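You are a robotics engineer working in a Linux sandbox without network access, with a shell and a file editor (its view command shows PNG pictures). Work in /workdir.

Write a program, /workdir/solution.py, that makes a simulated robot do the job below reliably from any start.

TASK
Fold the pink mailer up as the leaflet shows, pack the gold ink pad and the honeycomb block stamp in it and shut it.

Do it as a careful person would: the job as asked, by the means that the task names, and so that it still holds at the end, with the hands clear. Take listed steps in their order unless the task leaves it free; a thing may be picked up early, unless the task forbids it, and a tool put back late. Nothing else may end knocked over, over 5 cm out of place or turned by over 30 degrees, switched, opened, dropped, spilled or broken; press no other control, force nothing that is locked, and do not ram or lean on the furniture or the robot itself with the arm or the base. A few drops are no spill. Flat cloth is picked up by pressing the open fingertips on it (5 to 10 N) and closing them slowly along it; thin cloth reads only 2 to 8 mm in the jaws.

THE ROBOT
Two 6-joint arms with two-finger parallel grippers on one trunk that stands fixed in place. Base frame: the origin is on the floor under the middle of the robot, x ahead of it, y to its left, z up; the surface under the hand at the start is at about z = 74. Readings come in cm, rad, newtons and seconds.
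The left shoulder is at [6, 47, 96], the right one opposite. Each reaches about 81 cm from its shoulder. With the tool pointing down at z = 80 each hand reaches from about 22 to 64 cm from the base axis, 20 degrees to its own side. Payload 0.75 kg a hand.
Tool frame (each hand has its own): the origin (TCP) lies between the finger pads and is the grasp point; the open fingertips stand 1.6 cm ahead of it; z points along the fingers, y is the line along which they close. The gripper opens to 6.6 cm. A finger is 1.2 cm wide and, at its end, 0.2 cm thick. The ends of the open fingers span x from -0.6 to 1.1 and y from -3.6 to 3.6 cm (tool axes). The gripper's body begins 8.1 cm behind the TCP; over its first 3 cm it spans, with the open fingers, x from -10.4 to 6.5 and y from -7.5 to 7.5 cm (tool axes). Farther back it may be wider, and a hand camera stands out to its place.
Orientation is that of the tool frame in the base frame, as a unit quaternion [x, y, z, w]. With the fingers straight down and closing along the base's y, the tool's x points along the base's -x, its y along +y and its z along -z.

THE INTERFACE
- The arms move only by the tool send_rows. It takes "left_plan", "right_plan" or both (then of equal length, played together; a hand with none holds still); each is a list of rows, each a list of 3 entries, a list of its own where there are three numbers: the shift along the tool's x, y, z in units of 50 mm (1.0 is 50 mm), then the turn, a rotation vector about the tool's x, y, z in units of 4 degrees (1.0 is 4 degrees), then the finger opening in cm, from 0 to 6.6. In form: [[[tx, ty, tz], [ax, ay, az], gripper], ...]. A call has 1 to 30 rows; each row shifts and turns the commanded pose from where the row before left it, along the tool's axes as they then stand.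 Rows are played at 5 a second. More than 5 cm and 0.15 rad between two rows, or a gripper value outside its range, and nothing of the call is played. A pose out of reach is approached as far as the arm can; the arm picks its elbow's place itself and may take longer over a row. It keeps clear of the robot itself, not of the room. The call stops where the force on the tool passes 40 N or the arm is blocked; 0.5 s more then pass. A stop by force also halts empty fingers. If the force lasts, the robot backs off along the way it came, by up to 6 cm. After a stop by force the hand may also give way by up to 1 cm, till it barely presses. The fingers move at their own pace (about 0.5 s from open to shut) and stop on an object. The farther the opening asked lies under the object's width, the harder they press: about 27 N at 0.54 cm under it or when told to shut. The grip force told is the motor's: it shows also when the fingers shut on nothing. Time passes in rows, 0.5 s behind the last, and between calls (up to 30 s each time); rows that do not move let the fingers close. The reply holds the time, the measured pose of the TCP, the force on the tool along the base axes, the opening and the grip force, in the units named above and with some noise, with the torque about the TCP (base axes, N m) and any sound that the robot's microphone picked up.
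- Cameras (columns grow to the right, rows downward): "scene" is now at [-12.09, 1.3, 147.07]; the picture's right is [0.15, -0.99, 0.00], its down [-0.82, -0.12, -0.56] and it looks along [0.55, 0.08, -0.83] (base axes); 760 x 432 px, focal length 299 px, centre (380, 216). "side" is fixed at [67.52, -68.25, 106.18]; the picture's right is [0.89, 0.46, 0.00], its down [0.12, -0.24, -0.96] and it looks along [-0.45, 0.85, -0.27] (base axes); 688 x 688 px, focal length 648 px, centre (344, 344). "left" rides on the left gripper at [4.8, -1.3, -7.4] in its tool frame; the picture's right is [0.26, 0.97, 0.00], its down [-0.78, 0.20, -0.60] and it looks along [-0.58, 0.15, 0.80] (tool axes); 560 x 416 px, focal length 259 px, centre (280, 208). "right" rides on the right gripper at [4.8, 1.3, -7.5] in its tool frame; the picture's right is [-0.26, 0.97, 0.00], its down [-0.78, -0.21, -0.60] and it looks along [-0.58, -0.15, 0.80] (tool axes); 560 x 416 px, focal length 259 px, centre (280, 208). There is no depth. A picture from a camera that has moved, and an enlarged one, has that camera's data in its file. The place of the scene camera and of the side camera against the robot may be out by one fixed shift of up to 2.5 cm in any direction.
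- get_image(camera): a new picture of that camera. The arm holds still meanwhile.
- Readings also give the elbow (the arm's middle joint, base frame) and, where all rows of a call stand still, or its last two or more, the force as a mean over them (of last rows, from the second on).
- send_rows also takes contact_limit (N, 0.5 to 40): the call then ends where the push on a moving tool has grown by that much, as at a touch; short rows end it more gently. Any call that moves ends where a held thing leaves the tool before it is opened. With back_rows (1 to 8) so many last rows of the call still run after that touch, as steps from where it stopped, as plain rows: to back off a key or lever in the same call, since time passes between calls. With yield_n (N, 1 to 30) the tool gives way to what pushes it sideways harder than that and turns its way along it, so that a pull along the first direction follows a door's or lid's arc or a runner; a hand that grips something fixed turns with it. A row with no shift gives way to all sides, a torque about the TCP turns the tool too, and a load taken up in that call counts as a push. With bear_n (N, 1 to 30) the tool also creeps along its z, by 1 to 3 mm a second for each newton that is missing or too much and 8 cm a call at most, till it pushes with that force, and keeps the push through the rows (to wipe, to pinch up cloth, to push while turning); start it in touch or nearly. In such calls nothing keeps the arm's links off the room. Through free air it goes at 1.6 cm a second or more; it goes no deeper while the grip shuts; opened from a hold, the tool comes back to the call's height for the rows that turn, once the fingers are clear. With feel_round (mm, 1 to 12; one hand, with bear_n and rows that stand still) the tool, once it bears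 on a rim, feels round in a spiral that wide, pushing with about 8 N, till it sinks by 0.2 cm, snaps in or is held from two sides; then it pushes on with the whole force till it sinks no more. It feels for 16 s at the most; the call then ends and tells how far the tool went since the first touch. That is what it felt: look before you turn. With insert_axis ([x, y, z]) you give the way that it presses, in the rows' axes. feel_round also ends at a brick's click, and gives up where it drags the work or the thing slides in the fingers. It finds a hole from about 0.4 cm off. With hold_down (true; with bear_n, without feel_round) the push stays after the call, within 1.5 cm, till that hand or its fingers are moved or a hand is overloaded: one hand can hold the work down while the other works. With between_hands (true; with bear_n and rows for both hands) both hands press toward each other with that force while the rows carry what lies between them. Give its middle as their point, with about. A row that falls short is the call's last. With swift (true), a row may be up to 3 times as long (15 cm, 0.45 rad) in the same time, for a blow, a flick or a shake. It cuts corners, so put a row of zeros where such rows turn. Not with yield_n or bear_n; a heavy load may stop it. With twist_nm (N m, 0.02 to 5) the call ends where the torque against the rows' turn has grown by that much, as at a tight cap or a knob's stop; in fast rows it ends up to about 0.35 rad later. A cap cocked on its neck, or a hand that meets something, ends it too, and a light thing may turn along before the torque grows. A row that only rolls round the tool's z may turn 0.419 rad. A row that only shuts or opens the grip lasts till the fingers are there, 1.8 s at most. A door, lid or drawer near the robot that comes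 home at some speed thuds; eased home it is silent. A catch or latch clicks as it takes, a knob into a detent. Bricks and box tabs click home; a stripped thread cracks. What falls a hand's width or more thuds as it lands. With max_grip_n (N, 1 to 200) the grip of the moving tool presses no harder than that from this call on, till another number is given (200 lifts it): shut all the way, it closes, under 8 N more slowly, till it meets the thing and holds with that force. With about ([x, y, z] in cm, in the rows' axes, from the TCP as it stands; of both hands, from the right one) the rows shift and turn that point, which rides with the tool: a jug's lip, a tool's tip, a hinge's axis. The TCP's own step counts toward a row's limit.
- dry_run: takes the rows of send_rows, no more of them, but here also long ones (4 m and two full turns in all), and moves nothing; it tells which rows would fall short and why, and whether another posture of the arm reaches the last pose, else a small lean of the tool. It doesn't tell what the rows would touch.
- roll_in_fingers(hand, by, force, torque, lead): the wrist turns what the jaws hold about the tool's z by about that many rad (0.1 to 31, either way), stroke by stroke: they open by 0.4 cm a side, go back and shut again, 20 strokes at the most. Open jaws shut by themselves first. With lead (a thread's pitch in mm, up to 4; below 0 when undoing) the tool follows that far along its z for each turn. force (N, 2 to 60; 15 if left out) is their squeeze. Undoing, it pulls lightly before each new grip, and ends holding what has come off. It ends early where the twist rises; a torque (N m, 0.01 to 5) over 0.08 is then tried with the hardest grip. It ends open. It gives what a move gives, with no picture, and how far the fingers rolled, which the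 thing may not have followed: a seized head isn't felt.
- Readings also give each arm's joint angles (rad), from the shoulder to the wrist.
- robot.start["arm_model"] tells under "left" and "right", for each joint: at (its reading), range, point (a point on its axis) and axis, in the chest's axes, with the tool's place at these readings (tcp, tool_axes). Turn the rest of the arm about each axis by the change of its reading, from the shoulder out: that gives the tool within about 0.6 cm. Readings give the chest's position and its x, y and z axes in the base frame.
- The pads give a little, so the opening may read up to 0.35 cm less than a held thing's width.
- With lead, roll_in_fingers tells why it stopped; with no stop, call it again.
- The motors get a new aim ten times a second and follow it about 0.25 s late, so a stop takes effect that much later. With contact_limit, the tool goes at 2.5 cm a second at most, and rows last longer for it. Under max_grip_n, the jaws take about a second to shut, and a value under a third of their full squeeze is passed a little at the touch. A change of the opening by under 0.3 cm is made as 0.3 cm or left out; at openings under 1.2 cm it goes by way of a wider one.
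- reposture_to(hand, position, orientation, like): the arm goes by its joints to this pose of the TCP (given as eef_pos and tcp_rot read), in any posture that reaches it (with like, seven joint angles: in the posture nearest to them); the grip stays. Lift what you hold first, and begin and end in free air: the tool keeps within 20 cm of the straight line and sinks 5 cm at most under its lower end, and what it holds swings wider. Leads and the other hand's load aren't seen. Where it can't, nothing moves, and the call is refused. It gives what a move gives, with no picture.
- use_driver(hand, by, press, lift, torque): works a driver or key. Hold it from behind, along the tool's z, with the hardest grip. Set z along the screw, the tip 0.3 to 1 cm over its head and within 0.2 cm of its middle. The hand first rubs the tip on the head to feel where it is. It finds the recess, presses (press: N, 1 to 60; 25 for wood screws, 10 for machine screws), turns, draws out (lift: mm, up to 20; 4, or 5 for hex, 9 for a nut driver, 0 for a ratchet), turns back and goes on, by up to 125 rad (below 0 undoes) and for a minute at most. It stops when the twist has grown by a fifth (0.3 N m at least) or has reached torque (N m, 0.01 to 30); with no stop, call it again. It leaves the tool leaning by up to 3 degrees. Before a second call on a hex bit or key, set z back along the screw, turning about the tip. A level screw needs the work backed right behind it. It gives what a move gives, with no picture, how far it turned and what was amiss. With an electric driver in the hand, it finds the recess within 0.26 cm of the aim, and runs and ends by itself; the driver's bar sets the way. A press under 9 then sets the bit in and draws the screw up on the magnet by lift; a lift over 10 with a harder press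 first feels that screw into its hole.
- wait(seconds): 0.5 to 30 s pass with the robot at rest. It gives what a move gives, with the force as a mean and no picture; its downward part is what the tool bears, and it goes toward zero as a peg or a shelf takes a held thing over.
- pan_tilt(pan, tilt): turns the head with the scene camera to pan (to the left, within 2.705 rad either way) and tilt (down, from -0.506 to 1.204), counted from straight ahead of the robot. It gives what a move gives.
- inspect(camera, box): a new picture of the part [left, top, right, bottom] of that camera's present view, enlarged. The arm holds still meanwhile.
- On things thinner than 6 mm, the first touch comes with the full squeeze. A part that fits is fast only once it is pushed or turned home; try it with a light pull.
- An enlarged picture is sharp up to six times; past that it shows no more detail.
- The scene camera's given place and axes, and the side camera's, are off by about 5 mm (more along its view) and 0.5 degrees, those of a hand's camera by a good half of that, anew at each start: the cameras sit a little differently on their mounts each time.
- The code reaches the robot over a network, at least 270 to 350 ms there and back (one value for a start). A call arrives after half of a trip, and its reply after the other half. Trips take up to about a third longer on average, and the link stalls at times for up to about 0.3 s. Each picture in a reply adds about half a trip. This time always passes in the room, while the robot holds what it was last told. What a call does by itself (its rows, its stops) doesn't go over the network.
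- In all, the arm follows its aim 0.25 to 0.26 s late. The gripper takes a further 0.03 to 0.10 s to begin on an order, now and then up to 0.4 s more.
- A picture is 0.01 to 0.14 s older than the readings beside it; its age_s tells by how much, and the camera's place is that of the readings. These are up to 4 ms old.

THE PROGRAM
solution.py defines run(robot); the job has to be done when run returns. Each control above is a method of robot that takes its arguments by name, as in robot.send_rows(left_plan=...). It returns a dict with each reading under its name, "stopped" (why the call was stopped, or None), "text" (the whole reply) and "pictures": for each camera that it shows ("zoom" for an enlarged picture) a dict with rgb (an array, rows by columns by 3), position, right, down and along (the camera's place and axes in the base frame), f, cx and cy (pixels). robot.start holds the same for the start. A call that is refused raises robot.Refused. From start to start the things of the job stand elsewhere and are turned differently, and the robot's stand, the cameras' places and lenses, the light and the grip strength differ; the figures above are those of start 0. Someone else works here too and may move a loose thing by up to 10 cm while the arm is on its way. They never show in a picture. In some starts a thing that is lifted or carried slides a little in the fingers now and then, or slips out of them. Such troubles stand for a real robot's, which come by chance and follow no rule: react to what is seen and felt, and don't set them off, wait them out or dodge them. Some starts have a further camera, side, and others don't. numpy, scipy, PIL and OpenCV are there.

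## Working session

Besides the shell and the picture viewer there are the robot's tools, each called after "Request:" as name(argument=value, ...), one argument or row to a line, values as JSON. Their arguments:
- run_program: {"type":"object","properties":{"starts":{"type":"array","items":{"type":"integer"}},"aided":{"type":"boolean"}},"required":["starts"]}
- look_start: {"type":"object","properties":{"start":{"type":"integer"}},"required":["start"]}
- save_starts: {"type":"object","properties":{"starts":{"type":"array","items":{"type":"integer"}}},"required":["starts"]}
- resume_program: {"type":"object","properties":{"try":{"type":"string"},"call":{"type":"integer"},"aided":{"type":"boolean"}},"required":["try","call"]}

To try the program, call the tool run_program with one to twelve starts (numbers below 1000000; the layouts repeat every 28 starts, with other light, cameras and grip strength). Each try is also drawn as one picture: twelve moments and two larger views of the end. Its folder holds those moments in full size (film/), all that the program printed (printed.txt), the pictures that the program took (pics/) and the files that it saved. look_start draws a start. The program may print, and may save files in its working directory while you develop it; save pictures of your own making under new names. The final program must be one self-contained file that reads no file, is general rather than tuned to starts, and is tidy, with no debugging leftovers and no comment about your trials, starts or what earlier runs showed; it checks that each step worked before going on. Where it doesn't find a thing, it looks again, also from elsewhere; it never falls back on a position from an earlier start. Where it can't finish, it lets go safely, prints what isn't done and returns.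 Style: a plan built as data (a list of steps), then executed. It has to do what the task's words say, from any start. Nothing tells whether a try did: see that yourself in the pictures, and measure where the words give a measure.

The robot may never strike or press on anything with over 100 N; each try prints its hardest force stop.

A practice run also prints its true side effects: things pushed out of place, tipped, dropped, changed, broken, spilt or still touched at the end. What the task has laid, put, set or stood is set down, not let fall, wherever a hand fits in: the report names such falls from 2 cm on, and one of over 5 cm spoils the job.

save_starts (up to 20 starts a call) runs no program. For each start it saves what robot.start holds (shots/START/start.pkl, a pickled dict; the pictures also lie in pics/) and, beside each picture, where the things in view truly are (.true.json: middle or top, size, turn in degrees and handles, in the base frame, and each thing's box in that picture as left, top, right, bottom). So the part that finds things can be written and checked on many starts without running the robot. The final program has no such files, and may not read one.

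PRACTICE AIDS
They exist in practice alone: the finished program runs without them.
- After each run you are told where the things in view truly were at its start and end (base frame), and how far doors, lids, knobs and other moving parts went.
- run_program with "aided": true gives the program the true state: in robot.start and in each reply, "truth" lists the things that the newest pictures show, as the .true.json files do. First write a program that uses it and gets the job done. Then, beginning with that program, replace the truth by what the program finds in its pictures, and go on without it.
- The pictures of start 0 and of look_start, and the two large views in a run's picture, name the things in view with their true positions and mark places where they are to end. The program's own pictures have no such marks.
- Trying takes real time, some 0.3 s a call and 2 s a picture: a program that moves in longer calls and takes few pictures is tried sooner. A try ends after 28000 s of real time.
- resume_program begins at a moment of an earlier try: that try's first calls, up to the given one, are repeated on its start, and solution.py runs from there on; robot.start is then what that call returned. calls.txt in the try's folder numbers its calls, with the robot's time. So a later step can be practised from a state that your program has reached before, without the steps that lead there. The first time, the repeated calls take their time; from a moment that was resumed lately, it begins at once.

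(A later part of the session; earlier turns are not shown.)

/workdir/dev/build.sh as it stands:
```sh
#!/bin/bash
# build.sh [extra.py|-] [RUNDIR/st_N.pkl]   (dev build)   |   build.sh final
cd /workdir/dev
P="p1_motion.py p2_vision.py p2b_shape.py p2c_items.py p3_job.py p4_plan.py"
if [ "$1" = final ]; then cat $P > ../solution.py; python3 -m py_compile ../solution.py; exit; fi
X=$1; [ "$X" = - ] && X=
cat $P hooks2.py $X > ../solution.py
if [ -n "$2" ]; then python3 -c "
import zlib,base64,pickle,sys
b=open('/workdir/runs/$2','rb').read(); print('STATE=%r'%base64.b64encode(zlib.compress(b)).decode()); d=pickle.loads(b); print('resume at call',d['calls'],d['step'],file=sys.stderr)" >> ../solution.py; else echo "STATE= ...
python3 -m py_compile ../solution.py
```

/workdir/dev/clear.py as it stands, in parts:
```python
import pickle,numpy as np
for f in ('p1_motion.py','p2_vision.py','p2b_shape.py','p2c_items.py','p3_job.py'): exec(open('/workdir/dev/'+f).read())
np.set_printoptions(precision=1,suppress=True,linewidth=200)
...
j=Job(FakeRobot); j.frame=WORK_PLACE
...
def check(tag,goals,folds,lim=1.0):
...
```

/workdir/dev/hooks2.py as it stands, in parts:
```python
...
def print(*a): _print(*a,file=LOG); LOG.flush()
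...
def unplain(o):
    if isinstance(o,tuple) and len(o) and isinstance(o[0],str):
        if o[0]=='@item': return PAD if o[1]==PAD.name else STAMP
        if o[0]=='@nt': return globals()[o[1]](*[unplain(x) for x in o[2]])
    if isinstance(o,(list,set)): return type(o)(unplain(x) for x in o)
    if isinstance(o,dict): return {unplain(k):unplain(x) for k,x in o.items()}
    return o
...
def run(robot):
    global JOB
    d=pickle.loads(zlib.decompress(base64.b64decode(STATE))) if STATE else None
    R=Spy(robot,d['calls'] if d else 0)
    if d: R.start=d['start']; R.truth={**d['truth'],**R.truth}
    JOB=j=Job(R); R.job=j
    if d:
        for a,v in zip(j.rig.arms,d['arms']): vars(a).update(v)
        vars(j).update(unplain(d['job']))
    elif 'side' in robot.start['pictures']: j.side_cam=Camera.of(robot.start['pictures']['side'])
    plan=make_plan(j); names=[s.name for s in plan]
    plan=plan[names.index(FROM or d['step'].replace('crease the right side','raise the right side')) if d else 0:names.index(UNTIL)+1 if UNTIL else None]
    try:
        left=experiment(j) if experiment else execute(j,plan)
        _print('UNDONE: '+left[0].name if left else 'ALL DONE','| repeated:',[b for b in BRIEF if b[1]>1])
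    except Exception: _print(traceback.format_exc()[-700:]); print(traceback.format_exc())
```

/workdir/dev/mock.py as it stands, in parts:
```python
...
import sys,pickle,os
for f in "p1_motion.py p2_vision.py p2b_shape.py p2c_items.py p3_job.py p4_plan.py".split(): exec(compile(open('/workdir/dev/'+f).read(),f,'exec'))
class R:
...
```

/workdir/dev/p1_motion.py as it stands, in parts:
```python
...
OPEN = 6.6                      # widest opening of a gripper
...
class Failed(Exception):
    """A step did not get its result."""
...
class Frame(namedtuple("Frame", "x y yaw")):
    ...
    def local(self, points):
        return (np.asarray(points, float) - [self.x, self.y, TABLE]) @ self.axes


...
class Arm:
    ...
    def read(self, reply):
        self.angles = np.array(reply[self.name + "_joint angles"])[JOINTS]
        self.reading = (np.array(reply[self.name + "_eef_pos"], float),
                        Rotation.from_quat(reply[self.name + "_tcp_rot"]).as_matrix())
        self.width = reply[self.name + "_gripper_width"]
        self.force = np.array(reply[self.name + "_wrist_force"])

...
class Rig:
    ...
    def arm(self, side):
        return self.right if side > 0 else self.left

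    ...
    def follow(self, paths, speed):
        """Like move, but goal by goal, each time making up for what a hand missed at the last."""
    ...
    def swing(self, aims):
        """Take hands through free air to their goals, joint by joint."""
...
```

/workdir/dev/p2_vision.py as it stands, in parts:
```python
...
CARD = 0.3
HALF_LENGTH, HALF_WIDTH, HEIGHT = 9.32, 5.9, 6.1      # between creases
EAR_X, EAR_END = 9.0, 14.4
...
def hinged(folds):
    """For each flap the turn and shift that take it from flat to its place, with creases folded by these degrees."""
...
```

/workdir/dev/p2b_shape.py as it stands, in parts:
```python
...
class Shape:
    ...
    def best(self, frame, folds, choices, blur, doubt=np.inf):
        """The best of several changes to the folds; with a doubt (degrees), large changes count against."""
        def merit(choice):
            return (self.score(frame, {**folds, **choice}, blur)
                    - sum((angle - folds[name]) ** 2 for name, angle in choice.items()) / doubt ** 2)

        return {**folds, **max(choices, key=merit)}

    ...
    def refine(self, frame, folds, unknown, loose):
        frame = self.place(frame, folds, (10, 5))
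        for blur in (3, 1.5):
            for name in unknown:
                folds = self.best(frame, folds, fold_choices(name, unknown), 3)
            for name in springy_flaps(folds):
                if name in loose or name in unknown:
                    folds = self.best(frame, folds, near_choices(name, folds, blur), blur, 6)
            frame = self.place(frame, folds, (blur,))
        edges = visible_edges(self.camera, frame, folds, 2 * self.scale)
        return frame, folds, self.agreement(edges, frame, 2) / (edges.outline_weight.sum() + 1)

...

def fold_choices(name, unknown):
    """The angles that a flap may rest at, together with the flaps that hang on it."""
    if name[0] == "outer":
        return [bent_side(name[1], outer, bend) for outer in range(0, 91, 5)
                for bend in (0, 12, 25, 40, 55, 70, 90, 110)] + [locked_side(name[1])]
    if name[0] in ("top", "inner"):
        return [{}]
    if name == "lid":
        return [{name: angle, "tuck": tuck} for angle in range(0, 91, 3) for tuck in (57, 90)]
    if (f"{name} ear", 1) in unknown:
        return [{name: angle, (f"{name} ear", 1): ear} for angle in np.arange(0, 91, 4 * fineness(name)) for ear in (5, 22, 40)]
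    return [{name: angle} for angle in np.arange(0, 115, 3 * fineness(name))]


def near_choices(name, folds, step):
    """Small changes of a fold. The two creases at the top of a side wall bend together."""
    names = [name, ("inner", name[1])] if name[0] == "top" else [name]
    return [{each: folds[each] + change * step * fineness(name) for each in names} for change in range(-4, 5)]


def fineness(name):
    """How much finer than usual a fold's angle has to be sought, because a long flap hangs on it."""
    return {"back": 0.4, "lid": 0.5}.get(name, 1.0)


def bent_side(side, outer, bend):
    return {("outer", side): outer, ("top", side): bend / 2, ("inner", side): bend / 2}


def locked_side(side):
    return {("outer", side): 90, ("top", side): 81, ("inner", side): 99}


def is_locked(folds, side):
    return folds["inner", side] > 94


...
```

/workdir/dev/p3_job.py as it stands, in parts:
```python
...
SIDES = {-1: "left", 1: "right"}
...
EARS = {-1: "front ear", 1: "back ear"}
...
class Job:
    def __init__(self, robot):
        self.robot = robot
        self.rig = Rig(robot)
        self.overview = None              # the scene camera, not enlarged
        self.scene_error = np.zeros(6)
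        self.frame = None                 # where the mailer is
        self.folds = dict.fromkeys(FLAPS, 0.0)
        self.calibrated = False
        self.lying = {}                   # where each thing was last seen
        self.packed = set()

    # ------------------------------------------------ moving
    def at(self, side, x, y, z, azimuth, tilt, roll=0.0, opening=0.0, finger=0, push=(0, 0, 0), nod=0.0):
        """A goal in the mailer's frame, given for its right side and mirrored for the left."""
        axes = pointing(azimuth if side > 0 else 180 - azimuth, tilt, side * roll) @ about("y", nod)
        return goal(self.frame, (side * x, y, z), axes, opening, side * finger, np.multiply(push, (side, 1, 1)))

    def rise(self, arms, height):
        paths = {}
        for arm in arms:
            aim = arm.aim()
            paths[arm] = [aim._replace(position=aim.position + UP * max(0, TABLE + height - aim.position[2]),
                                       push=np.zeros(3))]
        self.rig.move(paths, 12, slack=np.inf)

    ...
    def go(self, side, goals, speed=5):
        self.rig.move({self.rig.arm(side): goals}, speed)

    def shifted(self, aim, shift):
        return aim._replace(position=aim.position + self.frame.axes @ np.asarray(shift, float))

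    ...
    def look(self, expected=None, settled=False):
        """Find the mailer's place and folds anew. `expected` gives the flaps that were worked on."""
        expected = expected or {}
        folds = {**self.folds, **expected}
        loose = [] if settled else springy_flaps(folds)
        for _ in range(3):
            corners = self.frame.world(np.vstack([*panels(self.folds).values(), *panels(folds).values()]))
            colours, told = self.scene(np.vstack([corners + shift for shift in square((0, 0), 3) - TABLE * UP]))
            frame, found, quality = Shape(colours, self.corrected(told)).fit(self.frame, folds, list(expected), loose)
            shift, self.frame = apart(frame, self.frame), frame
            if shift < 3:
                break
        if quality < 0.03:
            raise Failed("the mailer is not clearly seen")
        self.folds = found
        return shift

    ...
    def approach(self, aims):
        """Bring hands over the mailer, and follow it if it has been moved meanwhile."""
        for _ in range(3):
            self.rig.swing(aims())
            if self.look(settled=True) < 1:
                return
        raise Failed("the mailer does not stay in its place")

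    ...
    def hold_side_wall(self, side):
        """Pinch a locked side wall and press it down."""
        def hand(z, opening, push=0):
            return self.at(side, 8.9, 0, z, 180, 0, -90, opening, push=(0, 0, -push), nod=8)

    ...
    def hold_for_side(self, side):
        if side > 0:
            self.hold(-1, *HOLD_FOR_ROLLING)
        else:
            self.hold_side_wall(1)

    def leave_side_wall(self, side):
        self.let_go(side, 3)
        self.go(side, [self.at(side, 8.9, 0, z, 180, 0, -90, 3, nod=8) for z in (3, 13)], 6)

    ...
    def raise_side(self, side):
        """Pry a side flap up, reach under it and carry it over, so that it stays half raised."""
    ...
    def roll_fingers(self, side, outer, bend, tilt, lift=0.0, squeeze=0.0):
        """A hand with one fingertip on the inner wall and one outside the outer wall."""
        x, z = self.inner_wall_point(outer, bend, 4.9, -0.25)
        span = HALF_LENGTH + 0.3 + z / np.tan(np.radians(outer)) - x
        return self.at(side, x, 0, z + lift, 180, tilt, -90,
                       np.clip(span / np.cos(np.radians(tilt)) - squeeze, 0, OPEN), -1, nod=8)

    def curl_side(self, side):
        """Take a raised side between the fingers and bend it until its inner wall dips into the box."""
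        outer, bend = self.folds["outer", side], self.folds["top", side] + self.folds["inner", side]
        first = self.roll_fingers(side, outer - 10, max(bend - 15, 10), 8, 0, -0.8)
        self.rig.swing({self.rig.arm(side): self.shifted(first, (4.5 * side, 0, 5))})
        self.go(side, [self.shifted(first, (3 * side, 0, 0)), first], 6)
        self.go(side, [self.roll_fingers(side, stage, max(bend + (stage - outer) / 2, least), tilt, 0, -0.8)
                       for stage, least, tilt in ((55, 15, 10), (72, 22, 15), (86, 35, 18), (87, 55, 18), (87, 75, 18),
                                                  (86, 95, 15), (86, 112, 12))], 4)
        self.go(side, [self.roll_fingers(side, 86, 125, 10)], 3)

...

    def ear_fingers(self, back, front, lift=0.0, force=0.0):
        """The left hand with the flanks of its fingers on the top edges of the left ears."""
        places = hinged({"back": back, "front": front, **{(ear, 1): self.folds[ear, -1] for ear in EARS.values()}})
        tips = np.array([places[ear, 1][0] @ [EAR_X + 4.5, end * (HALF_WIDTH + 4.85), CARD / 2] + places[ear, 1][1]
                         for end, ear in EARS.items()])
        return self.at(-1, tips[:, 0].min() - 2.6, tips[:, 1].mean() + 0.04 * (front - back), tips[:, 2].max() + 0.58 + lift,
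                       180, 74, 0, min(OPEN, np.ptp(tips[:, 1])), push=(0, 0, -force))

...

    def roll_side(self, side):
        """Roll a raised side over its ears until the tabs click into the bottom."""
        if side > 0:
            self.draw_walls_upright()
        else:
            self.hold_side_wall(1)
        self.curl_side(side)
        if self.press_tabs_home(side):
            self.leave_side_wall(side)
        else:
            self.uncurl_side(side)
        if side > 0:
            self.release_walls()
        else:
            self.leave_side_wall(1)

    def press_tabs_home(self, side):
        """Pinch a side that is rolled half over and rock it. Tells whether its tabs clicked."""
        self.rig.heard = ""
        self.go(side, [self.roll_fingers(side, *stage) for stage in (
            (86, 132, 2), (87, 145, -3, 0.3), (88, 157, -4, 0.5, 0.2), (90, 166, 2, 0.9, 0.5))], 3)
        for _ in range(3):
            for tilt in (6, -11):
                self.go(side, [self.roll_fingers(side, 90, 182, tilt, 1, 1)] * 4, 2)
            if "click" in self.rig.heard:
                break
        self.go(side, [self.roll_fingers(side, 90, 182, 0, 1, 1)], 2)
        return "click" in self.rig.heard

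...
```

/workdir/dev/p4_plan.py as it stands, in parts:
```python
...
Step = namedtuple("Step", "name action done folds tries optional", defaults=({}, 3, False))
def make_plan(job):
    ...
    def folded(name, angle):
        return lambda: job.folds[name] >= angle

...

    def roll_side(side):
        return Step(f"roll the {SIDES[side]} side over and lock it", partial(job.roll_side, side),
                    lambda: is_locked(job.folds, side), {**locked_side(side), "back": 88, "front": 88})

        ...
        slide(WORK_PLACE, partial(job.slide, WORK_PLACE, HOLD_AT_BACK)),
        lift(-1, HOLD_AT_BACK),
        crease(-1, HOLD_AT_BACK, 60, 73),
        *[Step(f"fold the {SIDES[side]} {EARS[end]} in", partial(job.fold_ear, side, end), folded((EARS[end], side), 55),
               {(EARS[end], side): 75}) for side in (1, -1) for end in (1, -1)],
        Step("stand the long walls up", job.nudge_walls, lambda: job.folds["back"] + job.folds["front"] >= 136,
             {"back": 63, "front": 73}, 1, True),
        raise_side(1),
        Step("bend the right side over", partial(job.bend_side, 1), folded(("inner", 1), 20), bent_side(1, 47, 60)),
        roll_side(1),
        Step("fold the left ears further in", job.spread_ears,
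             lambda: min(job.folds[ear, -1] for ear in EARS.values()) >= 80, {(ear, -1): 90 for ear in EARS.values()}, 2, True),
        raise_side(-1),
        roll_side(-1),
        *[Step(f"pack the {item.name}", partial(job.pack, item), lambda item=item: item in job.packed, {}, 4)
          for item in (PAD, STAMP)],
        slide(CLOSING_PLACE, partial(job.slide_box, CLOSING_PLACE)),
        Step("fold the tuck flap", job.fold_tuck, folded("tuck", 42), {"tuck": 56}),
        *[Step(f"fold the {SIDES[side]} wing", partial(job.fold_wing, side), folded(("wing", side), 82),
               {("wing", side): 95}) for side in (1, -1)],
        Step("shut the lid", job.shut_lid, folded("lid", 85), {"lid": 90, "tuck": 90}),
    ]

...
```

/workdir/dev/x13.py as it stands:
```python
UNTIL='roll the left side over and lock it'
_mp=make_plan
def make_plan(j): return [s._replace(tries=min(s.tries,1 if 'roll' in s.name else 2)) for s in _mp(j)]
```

Request:
resume_program(
  try="062_start3",
  call=542,
  aided=true,
)

```text
start 3: the program ran to its end; ended at 887 s after 47 calls; force stops 0; side effects: none; picture: runs/063_start3/film.png
truly, at the start (base frame, cm): pink mailer middle [29.5, 0.7, 74.1], turned -120.0 degrees; gold ink pad middle [39.5, 32.0, 74.9], turned 152.0 degrees; pink mailer inside top [29.8, 0.5, 74.3], turned -120.0 degrees; honeycomb block stamp middle [36.8, -35.5, 74.9], turned -96.0 degrees; pink mailer right lid wing middle [39.8, -17.2, 74.1], turned to 0.0 degrees (shut 90.0, open 0.0); pink mailer right back ear middle [31.4, -13.8, 74.1], turned to 0.0 degrees (shut 90.0, open 0.0); pink mailer lid middle [44.9, -8.1, 74.1], turned to -0.0 degrees (shut 90.0, open 0.0); pink mailer left front ear middle [27.6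, 15.2, 74.1], turned to -0.0 degrees (shut 90.0, open 0.0); pink mailer left outer wall middle [35.6, 11.5, 74.1], turned to -0.0 degrees (shut 90.0, open 0.0); pink mailer left wall top middle [37.3, 14.4, 74.1], turned to 0.0 degrees (shut 90.0, open 0.0); pink mailer back wall middle [37.3, -3.7, 74.1], turned to -0.0 degrees (shut 90.0, open 0.0); pink mailer left inner wall middle [39.0, 17.3, 74.1], turned to 0.0 degrees (shut 90.0, open 0.0); pink mailer tuck flap middle [52.2, -12.3, 74.1], turned to -0.0 degrees (shut 90.0, open 0.0); pink mailer right outer wall middle [23.3, -10.1, 74.1], turned to -0.0 degrees (shut 90.0, open 0.0); pink mailer right wall top middle [21.7, -13.0, 74.1], turned to 0.0 degrees (shut 90.0, open 0.0); pink mailer right inner wall middle [20.0, -15.9, 74.1], turned to 0.0 degrees (shut 90.0, open 0.0)
truly, at the end (base frame, cm): pink mailer middle [39.0, 1.9, 74.1], turned -91.0 degrees; gold ink pad middle [35.9, 36.7, 74.9], turned 105.0 degrees; pink mailer inside top [39.4, 1.9, 74.3], turned -91.0 degrees; honeycomb block stamp middle [36.8, -35.5, 74.9], turned -96.0 degrees; pink mailer left inner wall middle [39.2, 21.0, 74.3], turned to -0.0 degrees (shut 90.0, open 0.0); pink mailer left wall top middle [39.2, 17.7, 74.2], turned to -0.0 degrees (shut 90.0, open 0.0); pink mailer left front ear middle [34.8, 12.0, 77.6], turned to 66.4 degrees (shut 90.0, open 0.0); pink mailer right wall top middle [38.8, -11.5, 79.0], turned to 33.4 degrees (shut 90.0, open 0.0); pink mailer left outer wall middle [39.1, 14.3, 74.2], turned to 0.7 degrees (shut 90.0, open 0.0); pink mailer right inner wall middle [38.8, -9.0, 80.8], turned to 68.9 degrees (shut 90.0, open 0.0); pink mailer left lid wing middle [49.6, 12.2, 85.2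], turned to 0.0 degrees (shut 90.0, open 0.0); pink mailer left back ear middle [44.0, 12.1, 77.7], turned to 62.0 degrees (shut 90.0, open 0.0); pink mailer right front ear middle [34.6, -7.7, 77.6], turned to 74.0 degrees (shut 90.0, open 0.0); pink mailer right outer wall middle [38.8, -9.5, 76.4], turned to 48.2 degrees (shut 90.0, open 0.0); pink mailer right lid wing middle [49.5, -8.7, 85.1], turned to -4.6 degrees (shut 90.0, open 0.0); pink mailer right back ear middle [43.5, -7.9, 77.8], turned to 72.8 degrees (shut 90.0, open 0.0)
truly, parts that move: pink mailer right lid wing turns from 90 (shut) to 0 (open) degrees: 0 at the start, -4.6 to 0 on the way, -4.6 at the end; pink mailer right back ear turns from 90 (shut) to 0 (open) degrees: 0 at the start, 0 to 90.2 on the way, 72.8 at the end; pink mailer lid turns from 90 (shut) to 0 (open) degrees: -0 at the start, -0.7 to -0 on the way, 0 at the end; pink mailer left front ear turns from 90 (shut) to 0 (open) degrees: -0 at the start, -0 to 82.8 on the way, 66.4 at the end; pink mailer left outer wall turns from 90 (shut) to 0 (open) degrees: -0 at the start, -0 to 3.3 on the way, 0.7 at the end; pink mailer left wall top turns from 90 (shut) to 0 (open) degrees: 0 at the start, 0 to 0 on the way, -0 at the end; pink mailer back wall turns from 90 (shut) to 0 (open) degrees: -0 at the start, -0 to 92.3 on the way, 67.4 at the end; pink mailer left inner wall turns from 90 (shut) to 0 (open) degrees: 0 at the start, 0 to 0 on the way, -0 at the end
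UNDONE: roll the right side over and lock it | repeated: []
```

```bash
cd /workdir/dev; ./s.sh 063_start3 542 | cut -c1-170
```

```text
STEP 542 roll the right side over and lock it
LOOK 545 q0.26 [39.2 2.8 -90.9] err [0 0 0.2]
547 draw_walls_upright | Rbe=73 Lfe=77 B=61 F=69 Lbe=73 Rfe=74 | 39.2 2.6 74.1 -91 t0 l[-7.3 1.2 13.3] e[-0.1 0 0.2] F[-4 -4 3] w6.58
549 draw_walls_upright | | 39.2 2.6 74.1 -91 t0 l[-7.1 1.4 9.3] e[0 0.2 0.3] F[-2 -5 3] w6.58
551 draw_walls_upright | | 39.2 2.6 74.1 -91 t0 l[-7.2 1.2 8.3] e[0 0.3 0.5] F[-1 -2 3] w6.58
553 draw_walls_upright | Rbe=88 B=92 F=84 Rfe=77 | 39.2 2.6 74.1 -91 t0 l[-7.2 0.4 5.8] e[0.1 0.4 0.5] F[-6 -8 19] w0.72
LOOK 554 q0.38 [39.2 2.8 -90.8] err [0.1 0.1 0.1] B=91 F=85
558 curl_side | Rwing=-4 Lfe=79 Rout=36 Rtop=24 Rin=42 Lbe=75 | 39.2 2.5 74.1 -91 t0 r[20 0.1 7.5] e[0 0.1 0.1] F[6 -5 1] w6.43
560 curl_side | Rout=80 Rtop=41 Rin=70 Rfe=88 | 39.2 2.5 74.1 -91 t0 r[7.9 0.4 5.1] e[0.2 0.4 0.4] F[7 -5 2] w6.43
562 curl_side | Rtop=43 Rin=80 | 39.2 2.5 74.1 -91 t0 r[7.7 0.4 4.3] e[0.3 0.4 0.5] F[8 -5 4] w5.21
564 press_tabs_home | Rbe=90 Lfe=81 Rout=90 Rtop=47 Rin=118 Lbe=78 Rfe=90 | 39.3 2.7 74.1 -91 t0 r[8.5 0.6 2.6] e[0.4 0.6 0.1] F[-5 4 -1] w1.92
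566 press_tabs_home | Rtop=56 Rin=123 | 39.3 2.8 74.1 -91 t0 r[8.7 0.5 2.5] e[0.1 0.5 0.2] F[-9 6 -1] w0.86
568 press_tabs_home | Lfe=83 Lout=3 Rtop=60 Rin=120 Lbe=81 | 39.4 2.7 74.5 -91 t2 r[8.8 0.6 3.1] e[0.2 0.6 0.8] F[13 -6 8] w0.96
570 press_tabs_home | Lfe=81 Lout=1 Lbe=79 | 39.3 2.7 74.1 -91 t0 r[8.8 0.6 2.3] e[0.2 0.5 -0] F[-10 7 -1] w0.89
572 press_tabs_home | Lout=3 | 39.3 2.7 74.6 -91 t3 r[8.9 0.6 3.2] e[0.3 0.6 0.8] F[14 -8 7] w0.94
574 press_tabs_home | Lout=1 | 39.3 2.6 74.1 -91 t0 r[8.9 0.5 2.2] e[0.3 0.5 -0.1] F[-9 6 -3] w0.89
576 press_tabs_home | Lout=3 | 39.4 2.6 74.6 -91 t3 r[9 0.7 3.1] e[0.4 0.7 0.8] F[15 -7 9] w0.94
578 press_tabs_home | Lfe=79 Lout=1 Lbe=76 | 39.4 2.6 74.1 -91 t0 r[9 0.6 2.1] e[0.4 0.5 -0.2] F[-8 8 -3] w0.82
580 uncurl_side | Rtop=33 Rin=69 F=86 | 39.3 2.6 74.2 -91 t0 r[17.2 0 14.3] e[0.2 0 -0.2] F[-1 0 -4] w6.38
582 release_walls | Lfe=66 B=67 F=75 Lbe=62 | 39.0 1.9 74.1 -91 t0 l[-7.1 -0.3 8.2] e[0 -0.3 -0.5] F[1 5 -6] w3.29
LOOK 589 q0.22 [38.9 2.2 -91] err [0 0.1 0.2] Rout=43 Rtop=55 Rin=55 B=67 F=78 MIS Rbe 87/72 Rtop 55/33 Rin 55/68
NOT DONE roll the right side over and lock it
```

```bash
cd /workdir/dev; python3 - <<'E'
s=open('p3_job.py').read()
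a=s.index("    def ear_fingers(self"); b=s.index("    def roll_side(")
s=s[:a]+'''    def ear_fingers(self, back, front, lift=0.0, force=0.0, roll=0.0, narrower=0.0):
        """The left hand with the flanks of its fingers on the upper corners of the left ears."""
        places = hinged({"back": back, "front": front, **{(ear, 1): self.folds[ear, -1] for ear in EARS.values()}})
        x, y, z = np.array([places[ear, 1][0] @ [EAR_X + 2.7, end * (HALF_WIDTH + 5.65), CARD / 2] + places[ear, 1][1]
                            for end, ear in EARS.items()]).T
        return self.at(-1, x.mean() - 4.6, y.mean(), z.max() + 0.58 + lift, 180, 74, roll,
                       max(np.ptp(y) - 3.7 - narrower, 0), push=(0, 0, -force))

    def draw_walls_upright(self):
        """Draw the left ears together, which stands the long walls up and brings the right ears low enough to roll over."""
        roll = 0.0
        for _ in range(3):
            back, front = self.folds["back"], self.folds["front"]
            fingers = partial(self.ear_fingers, narrower=max(self.ear_fingers(back, front).opening - OPEN, 0))
            self.approach(lambda: {self.rig.left: self.shifted(fingers(back, front, 7), (-3, 0, 0))})
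            self.rig.follow({self.rig.left: [fingers(back, front, lift) for lift in (5, 2, 1)]}, 6)
            path = [fingers(angle, angle, 0, 9, roll) for angle in np.linspace(max(back, front), 92, 4)]
            self.go(-1, [fingers(back, front, 0, 5), *path, path[-1]._replace(opening=max(path[-1].opening - 1, 0))], 2)
            self.look({"back": 88, "front": 88})
            if min(self.folds["back"], self.folds["front"]) >= 87.5:
                return
            roll += 0.4 * (self.folds["front"] - self.folds["back"])
            self.release_walls()
            self.look({"back": back, "front": front})
        raise Failed("the long walls do not stand upright")

    def release_walls(self):
        aim = self.rig.left.aim()._replace(push=np.zeros(3))
        self.go(-1, [self.shifted(aim, (0, 0, 0.8))._replace(opening=4.5), self.shifted(aim, (0, 0, 3))._replace(opening=4.5)], 2)
        self.rise([self.rig.left], 14)

'''+s[b:]
open('p3_job.py','w').write(s)
E
python3 - <<'E'
import os; os.chdir('/workdir/dev')
exec(open('clear.py').read())
base={'back':63,'front':73,**{(e,s):75 for e in ('back ear','front ear') for s in (1,-1)}}; j.folds.update(base)
for b,f in ((61,69),(67,76),(92,92)):
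    g=j.ear_fingers(b,f); print(j.frame.local(g.position),g.opening); check('',{-1:g._replace(opening=min(g.opening,6.6)),1:j.roll_fingers(1,86,132,2)},{**base,'back':b,'front':f},.6)
E
./build.sh x13.py 062_start3/st_542.pkl
```

```text
[-6.6  0.4  7.4] 8.14816780723963
 | L q=[  31   46  103  109   61 -149], f-1/front earL THRU, f+1/back earL THRU, R q=[  50   42   79   -6   53 -126], hands 7.3
[-6.6  0.5  7.4] 6.743282182833016
 | L q=[  31   46  103  109   61 -149], f-1/front earL -0.0, f+1/back earL THRU, R q=[  50   42   79   -6   53 -126], f+1/front earR 0.3, hands 7.3
[-6.6  0.   6.7] 2.49281367124141
 | L q=[  31   47  103  110   61 -151], f-1/front earL THRU, f+1/back earL THRU, rail/wingL 0.3, R q=[  50   42   79   -6   53 -126], f+1/back earR -0.1, f+1/front earR -0.1, cam/lid 0.3, cam/wingR 0.3, hands 8.0resume at call 542 roll the right side over and lock it
```

```bash
cd /workdir/dev; python3 - <<'E'
s=open('p3_job.py').read()
s=s.replace("x.mean() - 4.6","x.mean() - 4.3").replace("np.ptp(y) - 3.7","np.ptp(y) - 3.5")
s=s.replace('''        return self.at(side, x, 0, z + lift, 180, tilt, -90,
                       np.clip(span / np.cos(np.radians(tilt)) - squeeze, 0, OPEN), -1, nod=8)''','''        return self.at(side, x, -0.7, z + lift, 180, tilt, -90,
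                       np.clip(span / np.cos(np.radians(tilt)) - squeeze, 0, OPEN), -1, nod=11)''')
s=s.replace("self.at(side, 8.9, 0, z, 180, 0, -90, opening, push=(0, 0, -push), nod=8)","self.at(side, 8.9, -0.7, z, 180, 0, -90, opening, push=(0, 0, -push), nod=11)")
s=s.replace("self.at(side, 8.9, 0, z, 180, 0, -90, 3, nod=8)","self.at(side, 8.9, -0.7, z, 180, 0, -90, 3, nod=11)")
open('p3_job.py','w').write(s)
E
python3 - <<'E'
import os; os.chdir('/workdir/dev')
exec(open('clear.py').read())
base={'back':92,'front':90,**{(e,s):80 for e in ('back ear','front ear') for s in (1,-1)}}; j.folds.update(base)
for st in ((86,35,18),(87,75,18),(86,112,12),(86,132,2),(90,182,-11,1,1)):
    check(str(st),{-1:j.ear_fingers(92,92),1:j.roll_fingers(1,*st)},base,1.2)
E
python3 mock.py 1 | cut -c1-200; ./build.sh x13.py 062_start3/st_542.pkl
```

```text
(86, 35, 18) | L q=[  31   47  103  110   61 -151], f-1/front earL THRU, f+1/back earL THRU, rail/wingL 0.3, R q=[  46   25   97    7   38 -136], hands 12.8
(87, 75, 18) | L q=[  31   47  103  110   61 -151], f-1/front earL THRU, f+1/back earL THRU, rail/wingL 0.3, R q=[  48   30   95    6   34 -135], hands 9.6
(86, 112, 12) | L q=[  31   47  103  110   61 -151], f-1/front earL THRU, f+1/back earL THRU, rail/wingL 0.3, R q=[  50   35   91   -1   38 -128], f+1/back earR 0.4, f+1/front earR -0.1, hands 8.9
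(86, 132, 2) | L q=[  31   47  103  110   61 -151], f-1/front earL THRU, f+1/back earL THRU, rail/wingL 0.3, R q=[  52   40   83  -10   49 -122], f+1/back earR 0.3, f+1/front earR -0.1, hands 8.1
(90, 182, -11, 1, 1) | L q=[  31   47  103  110   61 -151], f-1/front earL THRU, f+1/back earL THRU, rail/wingL 0.3, R q=[  55   47   73  -17   64 -118], f-1/front earR 1.1, f+1/back earR 0.8, f+1/front earR -0.1, hands 5.4
0 (0, 0, 0) []
1 (2, 0, 5) []
2 (-2, 0, -5) []
3 (2, 2, -5) ['shut the lid: the right hand cannot reach [43.  0. 97.]']
4 (-2, -2, 5) []
5 (0, 2, 5) []
6 (0, -2, -5) []resume at call 542 roll the right side over and lock it
```

Request:
resume_program(
  try="062_start3",
  call=542,
  aided=true,
)

```text
start 3: the program ran to its end; ended at 891 s after 58 calls; force stops 0; side effects: none; picture: runs/064_start3/film.png
truly, at the start (base frame, cm): pink mailer middle [29.5, 0.7, 74.1], turned -120.0 degrees; gold ink pad middle [39.5, 32.0, 74.9], turned 152.0 degrees; pink mailer inside top [29.8, 0.5, 74.3], turned -120.0 degrees; honeycomb block stamp middle [36.8, -35.5, 74.9], turned -96.0 degrees; pink mailer right lid wing middle [39.8, -17.2, 74.1], turned to 0.0 degrees (shut 90.0, open 0.0); pink mailer right back ear middle [31.4, -13.8, 74.1], turned to 0.0 degrees (shut 90.0, open 0.0); pink mailer lid middle [44.9, -8.1, 74.1], turned to -0.0 degrees (shut 90.0, open 0.0); pink mailer left front ear middle [27.6, 15.2, 74.1], turned to -0.0 degrees (shut 90.0, open 0.0); pink mailer left outer wall middle [35.6, 11.5, 74.1], turned to -0.0 degrees (shut 90.0, open 0.0); pink mailer left wall top middle [37.3, 14.4, 74.1], turned to 0.0 degrees (shut 90.0, open 0.0); pink mailer back wall middle [37.3, -3.7, 74.1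], turned to -0.0 degrees (shut 90.0, open 0.0); pink mailer left inner wall middle [39.0, 17.3, 74.1], turned to 0.0 degrees (shut 90.0, open 0.0); pink mailer tuck flap middle [52.2, -12.3, 74.1], turned to -0.0 degrees (shut 90.0, open 0.0); pink mailer right outer wall middle [23.3, -10.1, 74.1], turned to -0.0 degrees (shut 90.0, open 0.0); pink mailer right wall top middle [21.7, -13.0, 74.1], turned to 0.0 degrees (shut 90.0, open 0.0); pink mailer right inner wall middle [20.0, -15.9, 74.1], turned to 0.0 degrees (shut 90.0, open 0.0)
truly, at the end (base frame, cm): pink mailer middle [38.6, -1.4, 74.1], turned -89.0 degrees; gold ink pad middle [35.9, 36.7, 74.9], turned 105.0 degrees; pink mailer inside top [39.0, -1.4, 74.3], turned -89.0 degrees; honeycomb block stamp middle [36.8, -35.5, 74.9], turned -96.0 degrees; pink mailer right inner wall middle [38.7, -15.1, 81.4], turned to 42.0 degrees (shut 90.0, open 0.0); pink mailer right wall top middle [38.7, -15.7, 78.2], turned to 24.1 degrees (shut 90.0, open 0.0); pink mailer left inner wall middle [38.4, 17.8, 74.3], turned to 0.0 degrees (shut 90.0, open 0.0); pink mailer right front ear middle [34.2, -11.1, 77.8], turned to 73.9 degrees (shut 90.0, open 0.0); pink mailer left wall top middle [38.4, 14.4, 74.2], turned to 0.0 degrees (shut 90.0, open 0.0); pink mailer right outer wall middle [38.7, -13.1, 76.0], turned to 37.5 degrees (shut 90.0, open 0.0); pink mailer left front ear middle [33.7, 8.9, 77.7], turned to 60.0 degrees (shut 90.0, open 0.0); pink mailer right lid wing middle [49.3, -11.7, 85.1], turned to -4.1 degrees (shut 90.0, open 0.0); pink mailer right back ear middle [43.4, -11.1, 77.8], turned to 72.7 degrees (shut 90.0, open 0.0); pink mailer left outer wall middle [38.5, 11.0,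 74.2], turned to 0.7 degrees (shut 90.0, open 0.0); pink mailer left lid wing middle [49.0, 9.2, 85.2], turned to 0.0 degrees (shut 90.0, open 0.0); pink mailer left back ear middle [43.5, 9.1, 77.7], turned to 57.2 degrees (shut 90.0, open 0.0)
truly, parts that move: pink mailer right lid wing turns from 90 (shut) to 0 (open) degrees: 0 at the start, -4.1 to 0 on the way, -4.1 at the end; pink mailer right back ear turns from 90 (shut) to 0 (open) degrees: 0 at the start, 0 to 80.9 on the way, 72.7 at the end; pink mailer lid turns from 90 (shut) to 0 (open) degrees: -0 at the start, -0.9 to 0.1 on the way, -0.1 at the end; pink mailer left front ear turns from 90 (shut) to 0 (open) degrees: -0 at the start, -0 to 77.1 on the way, 60 at the end; pink mailer left outer wall turns from 90 (shut) to 0 (open) degrees: -0 at the start, -0 to 0.8 on the way, 0.7 at the end; pink mailer left wall top turns from 90 (shut) to 0 (open) degrees: 0 at the start, 0 to 0 on the way, 0 at the end; pink mailer back wall turns from 90 (shut) to 0 (open) degrees: -0 at the start, -0 to 86.6 on the way, 67.4 at the end; pink mailer left inner wall turns from 90 (shut) to 0 (open) degrees: 0 at the start, 0 to 0 on the way, 0 at the end
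UNDONE: roll the right side over and lock it | repeated: []
```

```bash
cd /workdir/dev; ./s.sh 064_start3 542 | cut -c1-170
```

```text
STEP 542 roll the right side over and lock it
LOOK 545 q0.24 [39.1 2.8 -91] err [0 0.1 0.1]
547 draw_walls_upright | Rbe=73 Lfe=77 B=61 F=69 Lbe=73 Rfe=74 | 39.2 2.6 74.1 -91 t0 l[-5.4 0.6 12.2] e[-0.1 -0.1 0.2] F[-4 -4 3] w6.58
549 draw_walls_upright | | 39.2 2.6 74.1 -91 t0 l[-5.2 0.8 9.1] e[0.1 0.1 0.3] F[-3 -5 4] w6.58
551 draw_walls_upright | | 39.2 2.6 74.1 -91 t0 l[-5.2 0.6 8.1] e[0.1 0 0.5] F[-3 -3 5] w6.58
553 draw_walls_upright | Rbe=75 Lfe=75 B=82 F=82 Lbe=68 Rfe=76 | 39.2 2.6 74.1 -91 t0 l[-5.7 0.3 5.9] e[-0.4 0.2 -0.4] F[-4 -5 13] w0.00
LOOK 554 q0.37 [39.3 2.7 -90.5] err [0.1 0 0.4] B=80 F=82
556 release_walls | Rbe=73 Lfe=72 B=62 F=64 Lbe=65 Rfe=74 | 38.9 2.3 74.1 -90 t0 l[-5.4 -0.5 8.8] e[0 -0.4 -0.5] F[2 5 -6] w4.49
LOOK 559 q0.26 [39 2.4 -89.7] err [0.1 0 0.3] B=59 F=66
LOOK 562 q0.24 [39 2.4 -89.7] err [0.1 0 0.3]
564 draw_walls_upright | | 38.9 2.3 74.1 -90 t0 l[-5.5 0.4 12.2] e[0.1 0 0.2] F[-4 -4 4] w6.60
566 draw_walls_upright | | 38.9 2.3 74.1 -90 t0 l[-5.5 0.3 9.1] e[0.2 -0.2 0.3] F[-1 -5 4] w6.60
568 draw_walls_upright | | 38.9 2.3 74.1 -90 t0 l[-5.8 0.5 8.1] e[0 0 0.4] F[-3 -5 3] w6.60
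570 draw_walls_upright | Lfe=70 B=79 F=80 Lbe=62 | 38.9 2.1 74.1 -90 t0 l[-5.9 0.2 5.9] e[-0.3 0.1 -0.4] F[-6 -6 14] w0.00
LOOK 571 q0.29 [39 2.3 -89.7] err [0.1 0.1 0.3] B=78 F=81
573 release_walls | Lfe=60 B=66 F=72 Lbe=57 | 37.7 0.3 74.1 -92 t0 l[-5.7 -0.3 8.9] e[0 -0.3 -0.3] F[2 4 -6] w4.56
LOOK 576 q0.21 [37.6 0.6 -92.4] err [-0.1 0.1 -0.2] B=63 F=75
LOOK 579 q0.22 [37.6 0.6 -92.3] err [-0.1 0.1 -0.1]
581 draw_walls_upright | | 37.7 0.3 74.1 -92 t0 l[-5.8 0.7 12.1] e[0.1 0 0.2] F[-3 -5 4] w6.60
583 draw_walls_upright | | 37.7 0.3 74.1 -92 t0 l[-5.9 0.6 9] e[0.2 -0.1 0.3] F[-2 -4 5] w6.60
585 draw_walls_upright | | 37.7 0.3 74.1 -92 t0 l[-6 0.7 7.8] e[0.1 0 0.3] F[-2 -3 4] w6.60
587 draw_walls_upright | Rbe=81 B=87 F=81 Lbe=61 | 37.6 0.2 74.1 -92 t0 l[-6.1 0 5.9] e[-0.1 0 -0.4] F[-4 -5 12] w0.82
LOOK 588 q0.32 [37.7 0.4 -91.6] err [0.1 0 0.3] B=85 F=81
590 release_walls | Rbe=73 B=67 F=70 Lbe=57 | 38.6 -1.4 74.1 -89 t0 l[-6 -0.3 8.9] e[0.1 -0.3 -0.4] F[2 5 -6] w4.54
LOOK 593 q0.22 [38.5 -1.1 -90] err [-0.1 0.1 -0.3] B=64 F=72
Could not roll the right side over and lock it: the long walls do not stand upright
595 back_off | Rin=42 | 38.6 -1.4 74.1 -89 t0 l[-16.1 -0.7 15.5] e[0 -0.2 -0.1] F[3 5 -5] w5.54
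LOOK 600 q0.22 [38.4 -1.2 -89.9] err [-0.2 0 -0.2] Rout=45 Rtop=27 Rin=27 B=64 F=73 MIS Rin 27/42
NOT DONE roll the right side over and lock it
```

```bash
cd /workdir/runs; for r in 033_start3 036_start3 038_start3 039_start3 053_start3 054_start3; do echo == $r; grep -n -E "Rtop|click" $r/printed.txt | cut -c1-190 | head -14; done
```

```text
== 033_start3
1:217 all | B?=59 F?=68 Lbe=73 Lfe=77 Lin=0 Lwing=0 Lout=0 Ltop=0 lid?=0 Rbe=73 Rfe=76 Rin=0 Rwing=-5 Rout=0 Rtop=0 tuck?=0 | 40.4 0.0 74.1 -93 t0 
10:249 raise_side | Rin=14 Rout=27 Rtop=32 | 40.3 0.1 74.1 -94 t0 r[16.7  0.1  8.1] e[ 0.1  0.1 -0.4] F[ 2  0 -4] w5.04
11:251 raise_side | F=75 Rbe=84 Rfe=86 Rin=12 Rout=79 Rtop=31 | 40.3 0.0 74.1 -94 t0 r[ 7.9  0.  10.7] e[0.1 0.  0.2] F[ 7 -5  2] w5.02
12:253 raise_side | Rbe=73 Rfe=77 Rin=3 Rout=37 Rtop=14 | 40.3 0.0 74.1 -94 t0 r[19.9 -0.4 14.8] e[-0.1 -0.4 -0.2] F[-5  7 -2] w5.02
13:257 experiment | Rin=14 Rout=27 Rtop=36 | 40.3 0.0 74.1 -94 t0 r[17.2 -0.1  7.7] e[-0.3 -0.1  0.3] F[ 8 -7  5] w6.58
22:279 all | B?=62 F?=73 Lbe=72 Lfe=76 Lin=0 Lwing=0 Lout=0 Ltop=0 lid?=1 Rbe=90 Rfe=90 Rin=12 Rwing=1 Rout=90 Rtop=36 tuck?=0 | 40.2 0.3 74.2 -93 t0 
23:281 experiment | Rin=14 Rtop=56 | 40.2 0.3 74.1 -93 t0 r[6.1 0.1 7.7] e[-0.3  0.1  0.2] F[ 5 -2  5] w4.78
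24:283 experiment | F=85 Rout=84 Rtop=92 | 40.2 0.3 74.1 -93 t0 r[6.4 0.  5.9] e[-0.   0.  -0.2] F[ 5 -2  4] w4.20
25:285 experiment | Rfe=96 Rin=29 Rout=89 Rtop=87 | 40.2 0.3 74.1 -93 t0 r[6.2 0.  5.2] e[-0.4  0.   0.2] F[2 0 7] w3.65
26:287 experiment | Rfe=90 Rin=42 Rtop=99 | 40.2 0.3 74.1 -93 t0 r[ 6.7 -0.1  4.1] e[-0.4 -0.1  0.1] F[ 3 -1  6] w2.93
34:299 rise | Lbe=58 Lfe=60 Lout=2 Rin=50 Rout=87 Rtop=86 | 39.3 -1.2 78.3 -92 t12 r[ 7.3 -0.6  9.8] e[-0.2 -0.6 -0.7] F[-1 -1 -4] w2.93 l[-7.8  0.5 10.9] e[ 0.3 -0.3 -0.7] F[ 3  5 -5] w1.54
35:299 all | B?=62 F=87 Lbe=58 Lfe=60 Lin?=0 Lwing=0 Lout=2 Ltop=1 lid?=1 Rbe=89 Rfe=89 Rin=50 Rwing=1 Rout=87 Rtop=86 tuck?=0 | 39.3 -1.2 78.3 -92 t12 
== 036_start3
1:281 experiment | B?=62 F?=73 Lbe=71 Lfe=76 Rbe=90 Rfe=90 Rin=14 Rout=90 Rtop=52 | 40.2 0.3 74.2 -93 t0 r[4.5 0.2 8.7] e[0.  0.2 0.1] F[ 8 -4  2] w5.33
2:283 experiment | B=87 Rin=48 Rtop=99 | 40.2 0.3 74.1 -93 t0 r[6.4 0.4 3.1] e[-0.1  0.4  0.6] F[ 9 -5  9] w3.00
3:285 experiment | Rin=98 Rtop=73 | 40.3 0.3 74.1 -93 t0 r[8.  0.6 3.2] e[0.1 0.6 0.8] F[ 1  1 10] w1.32
6:286 all | B=87 F?=73 Lbe=70 Lfe=75 Lin?=0 Lwing=0 Lout=1 Ltop=0 lid?=0 Rbe=90 Rfe=90 Rin=99 Rwing=1 Rout=90 Rtop=72 tuck?=0 | 40.3 0.3 74.1 -93 t0 
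8:289 t-4 | Rin=109 Rtop=69 | 40.3 0.3 74.1 -93 t0 r[8.3 0.6 3.1] e[0.2 0.5 0.8] F[14 -6 10] w1.03
9:  [291] heard: click, click
10:291 experiment | Rin=101 Rtop=80 | 40.4 0.3 74.2 -93 t0 r[8.5 0.7 2.9] e[0.4 0.7 0.6] F[ 17 -11  10] w1.06
22:305 all | B=88 F=86 Lbe=70 Lfe=74 Lin?=0 Lwing=0 Lout=1 Ltop=0 lid?=0 Rbe=90 Rfe=90 Rin=100 Rwing?=1 Rout=90 Rtop=80 tuck?=0 | 40.4 0.3 74.2 -93 t0 
== 038_start3
2:288 seat_tabs | B=87 F?=73 Lbe=70 Lfe=75 Rbe=90 Rfe=90 Rin=109 Rout=90 Rtop=69 | 40.3 0.3 74.1 -93 t0 r[8.4 0.6 3.2] e[0.3 0.6 0.8] F[ 5 -3 10] w0.96
3:  [290] left_mean force: [-4.0, 6.19, 26.72] / right_mean force: [-10.62, -17.89, 10.91] / heard: click, click
4:290 seat_tabs | Rin=100 Rtop=81 | 40.3 0.3 74.2 -93 t0 r[8.5 0.6 3. ] e[0.4 0.6 0.8] F[20 -9 11] w1.15
10:298 all | B=87 F=87 Lbe=60 Lfe=66 Lin?=0 Lwing=0 Lout?=0 Ltop?=0 lid=0 Rbe=90 Rfe=90 Rin=100 Rwing=1 Rout=90 Rtop=80 tuck?=0 | 40.3 0.3 74.1 -93 t0 
15:310 raise_side | Lin=-1 Rin=98 Rtop=82 | 40.3 0.3 74.2 -93 t0 l[-16.   -0.3   9. ] e[ 0.1 -0.3 -0.6] F[ 0  1 -5] w5.04
18:314 all | B=87 F=87 Lbe?=61 Lfe=66 Lin=-1 Lwing=0 Lout?=10 Ltop?=12 lid=0 Rbe=90 Rfe=90 Rin=98 Rwing=1 Rout=90 Rtop=82 tuck?=0 | 40.3 0.3 74.2 -93 t0 
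== 039_start3
1:302 pry | B=87 F?=87 Lbe=60 Lfe=66 Rbe=90 Rfe=90 Rin=100 Rout=90 Rtop=80 | 40.3 0.3 74.1 -93 t0 l[-22.6  -0.2   0.1] e[ 0.3 -0.2  0.4] F[-6 -9 10] w5.09
9:316 all | B=87 F=87 Lbe?=60 Lfe?=66 Lin=0 Lwing=0 Lout?=0 Ltop=0 lid=0 Rbe=90 Rfe=90 Rin=100 Rwing=1 Rout=90 Rtop=81 tuck?=0 | 40.3 0.2 74.1 -93 t0 
== 053_start3
== 054_start3
37:366 raised[] | B=62 F=70 Rout=44 Rtop=13 | 41.0 0.2 74.1 -95 t0 
38:375 started[] | F=68 Rbe=96 Rfe=96 Rin=8 Rout=92 Rtop=24 | 41.0 0.8 74.1 -95 t0 
40:  [391] heard: click, click
41:400 rolled[] | B=87 F=87 Lbe=61 Lfe=68 Rin=100 Rtop=81 | 41.1 1.3 74.2 -95 t0 
45:  [442] heard: click, click
```

```bash
cd /workdir/dev
python3 - <<'E'
s=open('p3_job.py').read()
a=s.index("    def curl_side(self"); b=s.index("    def press_tabs_home(")
s=s[:a]+'''    def curl_side(self, side, stages):
        """Set a fingertip on a raised side's inner wall and take it through stages: outer fold, bend and the hand's tilt."""
        outer, bend = self.folds["outer", side], self.folds["top", side] + self.folds["inner", side]
        first = self.roll_fingers(side, outer - 10, max(bend - 15, 10), 8, 0, -0.8)
        self.rig.swing({self.rig.arm(side): self.shifted(first, (4.5 * side, 0, 5))})
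        self.go(side, [self.shifted(first, (3 * side, 0, 0)), first], 6)
        self.go(side, [self.roll_fingers(side, stage, max(bend + (stage - outer) / 3, least), tilt, 0, -0.8)
                       for stage, least, tilt in stages], 4)

    def uncurl_side(self, side, stages):
        self.go(side, [self.roll_fingers(side, outer, bend, 8, lift, -1) for outer, bend, lift in (*stages, (35, 45, 5))], 5)

    def bend_side(self, side):
        """Crease the top of a raised side while it still leans out, clear of the ears."""
        self.hold_for_side(side)
        self.curl_side(side, ((55, 18, 10), (68, 32, 15), (66, 55, 15), (57, 78, 12), (48, 98, 10), (41, 115, 8)))
        self.uncurl_side(side, ((42, 90, 0), (42, 65, 0), (35, 45, 0)))
        if side < 0:
            self.leave_side_wall(1)

    def ear_fingers(self, back, front, lift=0.0, force=0.0, y=0.0):
        """The left hand with the flanks of its fingers on the top edges of the left ears."""
        places = hinged({"back": back, "front": front, **{(ear, 1): self.folds[ear, -1] for ear in EARS.values()}})
        tips = np.array([places[ear, 1][0] @ [EAR_X + 4.5, end * (HALF_WIDTH + 4.85), CARD / 2] + places[ear, 1][1]
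                         for end, ear in EARS.items()])
        return self.at(-1, tips[:, 0].min() - 2.5, tips[:, 1].mean() + y, tips[:, 2].max() + 0.58 + lift,
                       180, 74, 0, min(OPEN, np.ptp(tips[:, 1])), push=(0, 0, -force))

    def draw_walls_upright(self):
        """Draw the left ears together, which stands the long walls up and brings the right ears low enough to roll over."""
        y = 0.0
        for _ in range(3):
            back, front = self.folds["back"], self.folds["front"]
            self.approach(lambda: {self.rig.left: self.shifted(self.ear_fingers(back, front, 8), (-3, 0, 0))})
            self.rig.follow({self.rig.left: [self.ear_fingers(back, front, lift, 0, y) for lift in (6, 2, 1)]}, 6)
            path = [self.ear_fingers(angle, angle, 0, 8) for angle in np.linspace(max(back, front), 94, 4)]
            self.go(-1, [self.ear_fingers(back, front, 0, 4, y), *path, path[-1]._replace(opening=0.8)], 2)
            self.look({"back": 88, "front": 88})
            if min(self.folds["back"], self.folds["front"]) >= 83:
                return
            y += np.clip(0.04 * (self.folds["front"] - self.folds["back"]), -0.4, 0.4)
            self.release_walls()
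            self.look({"back": back, "front": front})
        raise Failed("the long walls do not stand upright")

    def release_walls(self):
        self.go(-1, [self.ear_fingers(88, 88, 3)], 3)
        self.rise([self.rig.left], 14)

    def roll_side(self, side):
        """Roll a bent side over its ears until the tabs click into the bottom."""
        if side > 0:
            self.draw_walls_upright()
        else:
            self.hold_side_wall(1)
        self.curl_side(side, ((55, 55, 10), (72, 65, 15), (84, 80, 18), (86, 95, 15), (86, 112, 10)))
        if self.press_tabs_home(side):
            self.clicked.add(side)
            self.leave_side_wall(side)
        else:
            self.uncurl_side(side, ((86, 150, 0), (86, 120, 0), (70, 95, 0), (50, 75, 0), (35, 55, 1)))
        if side > 0:
            self.release_walls()
        else:
            self.leave_side_wall(1)

'''+s[b:]
s=s.replace("        self.packed = set()\n","        self.clicked = set()              # the sides whose tabs were heard to click home\n        self.packed = set()\n")
s=s.replace('''        folds = {**self.folds, **expected}
''','''        folds = {**self.folds, **expected}
        for side in self.clicked:
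            if ("outer", side) in expected:
                folds.update(locked_side(side))
''')
open('p3_job.py','w').write(s)
s=open('p2b_shape.py').read()
s=s.replace("fold_choices(name, unknown), 3)","fold_choices(name, unknown, folds), 3)").replace("def fold_choices(name, unknown):","def fold_choices(name, unknown, folds):")
s=s.replace("for bend in (0, 12, 25, 40, 55, 70, 90, 110)] + [locked_side(name[1])]","for bend in (0, 12, 25, 40, 55, 70, 90, 110)] + [{}]")
s=s.replace("fold_choices(name, unknown, folds), 3)","fold_choices(name, unknown), 3)").replace("def fold_choices(name, unknown, folds):","def fold_choices(name, unknown):")
a=s.index("def near_choices("); b=s.index("def fineness(")
s=s[:a]+s[b:]
s=s.replace("folds = self.best(frame, folds, near_choices(name, folds, blur), blur, 6)",'''changes = np.arange(-4, 5) * blur * fineness(name)
                    folds = self.best(frame, folds, [{name: folds[name] + change} for change in changes], blur, 6)''')
s=s.replace('''    return {("outer", side): outer, ("top", side): bend / 2, ("inner", side): bend / 2}''','''    """The folds of a side that is bent over: the first crease at its top gives before the second."""
    top = min(0.9 * bend, 88)
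    return {("outer", side): outer, ("top", side): top, ("inner", side): bend - top}''')
s=s.replace('''return folds["inner", side] > 94''','''return folds["inner", side] > 94''')
open('p2b_shape.py','w').write(s)
s=open('p4_plan.py').read()
s=s.replace('''        Step("bend the right side over", partial(job.bend_side, 1), folded(("inner", 1), 20), bent_side(1, 47, 60)),
''','''        bend_side(1),
''').replace("        raise_side(-1),\n","        raise_side(-1),\n        bend_side(-1),\n")
s=s.replace('''    def roll_side(side):''','''    def bend_side(side):
        return Step(f"bend the {SIDES[side]} side over", partial(job.bend_side, side), folded(("top", side), 35),
                    bent_side(side, 42, 55), 2, True)

    def roll_side(side):''').replace('''{**locked_side(side), "back": 88, "front": 88})''','''{**bent_side(side, 45, 80), "back": 88, "front": 88})''')
open('p4_plan.py','w').write(s)
s=open('hooks2.py').read()
s=s.replace("vars(j).update(unplain(d['job']))","vars(j).update(unplain(d['job']))")
open('hooks2.py','w').write(s)
E
sed -i "1s/.*/UNTIL='roll the left side over and lock it'; FROM='bend the right side over'/" x13.py
python3 mock.py 1 | cut -c1-200; ./build.sh x13.py 058_start3/st_521.pkl
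```

```text
0 (0, 0, 0) []
1 (2, 0, 5) []
2 (-2, 0, -5) []
3 (2, 2, -5) ['shut the lid: the right hand cannot reach [43.  0. 97.]']
4 (-2, -2, 5) []
5 (0, 2, 5) []
6 (0, -2, -5) []resume at call 521 roll the right side over and lock it
```

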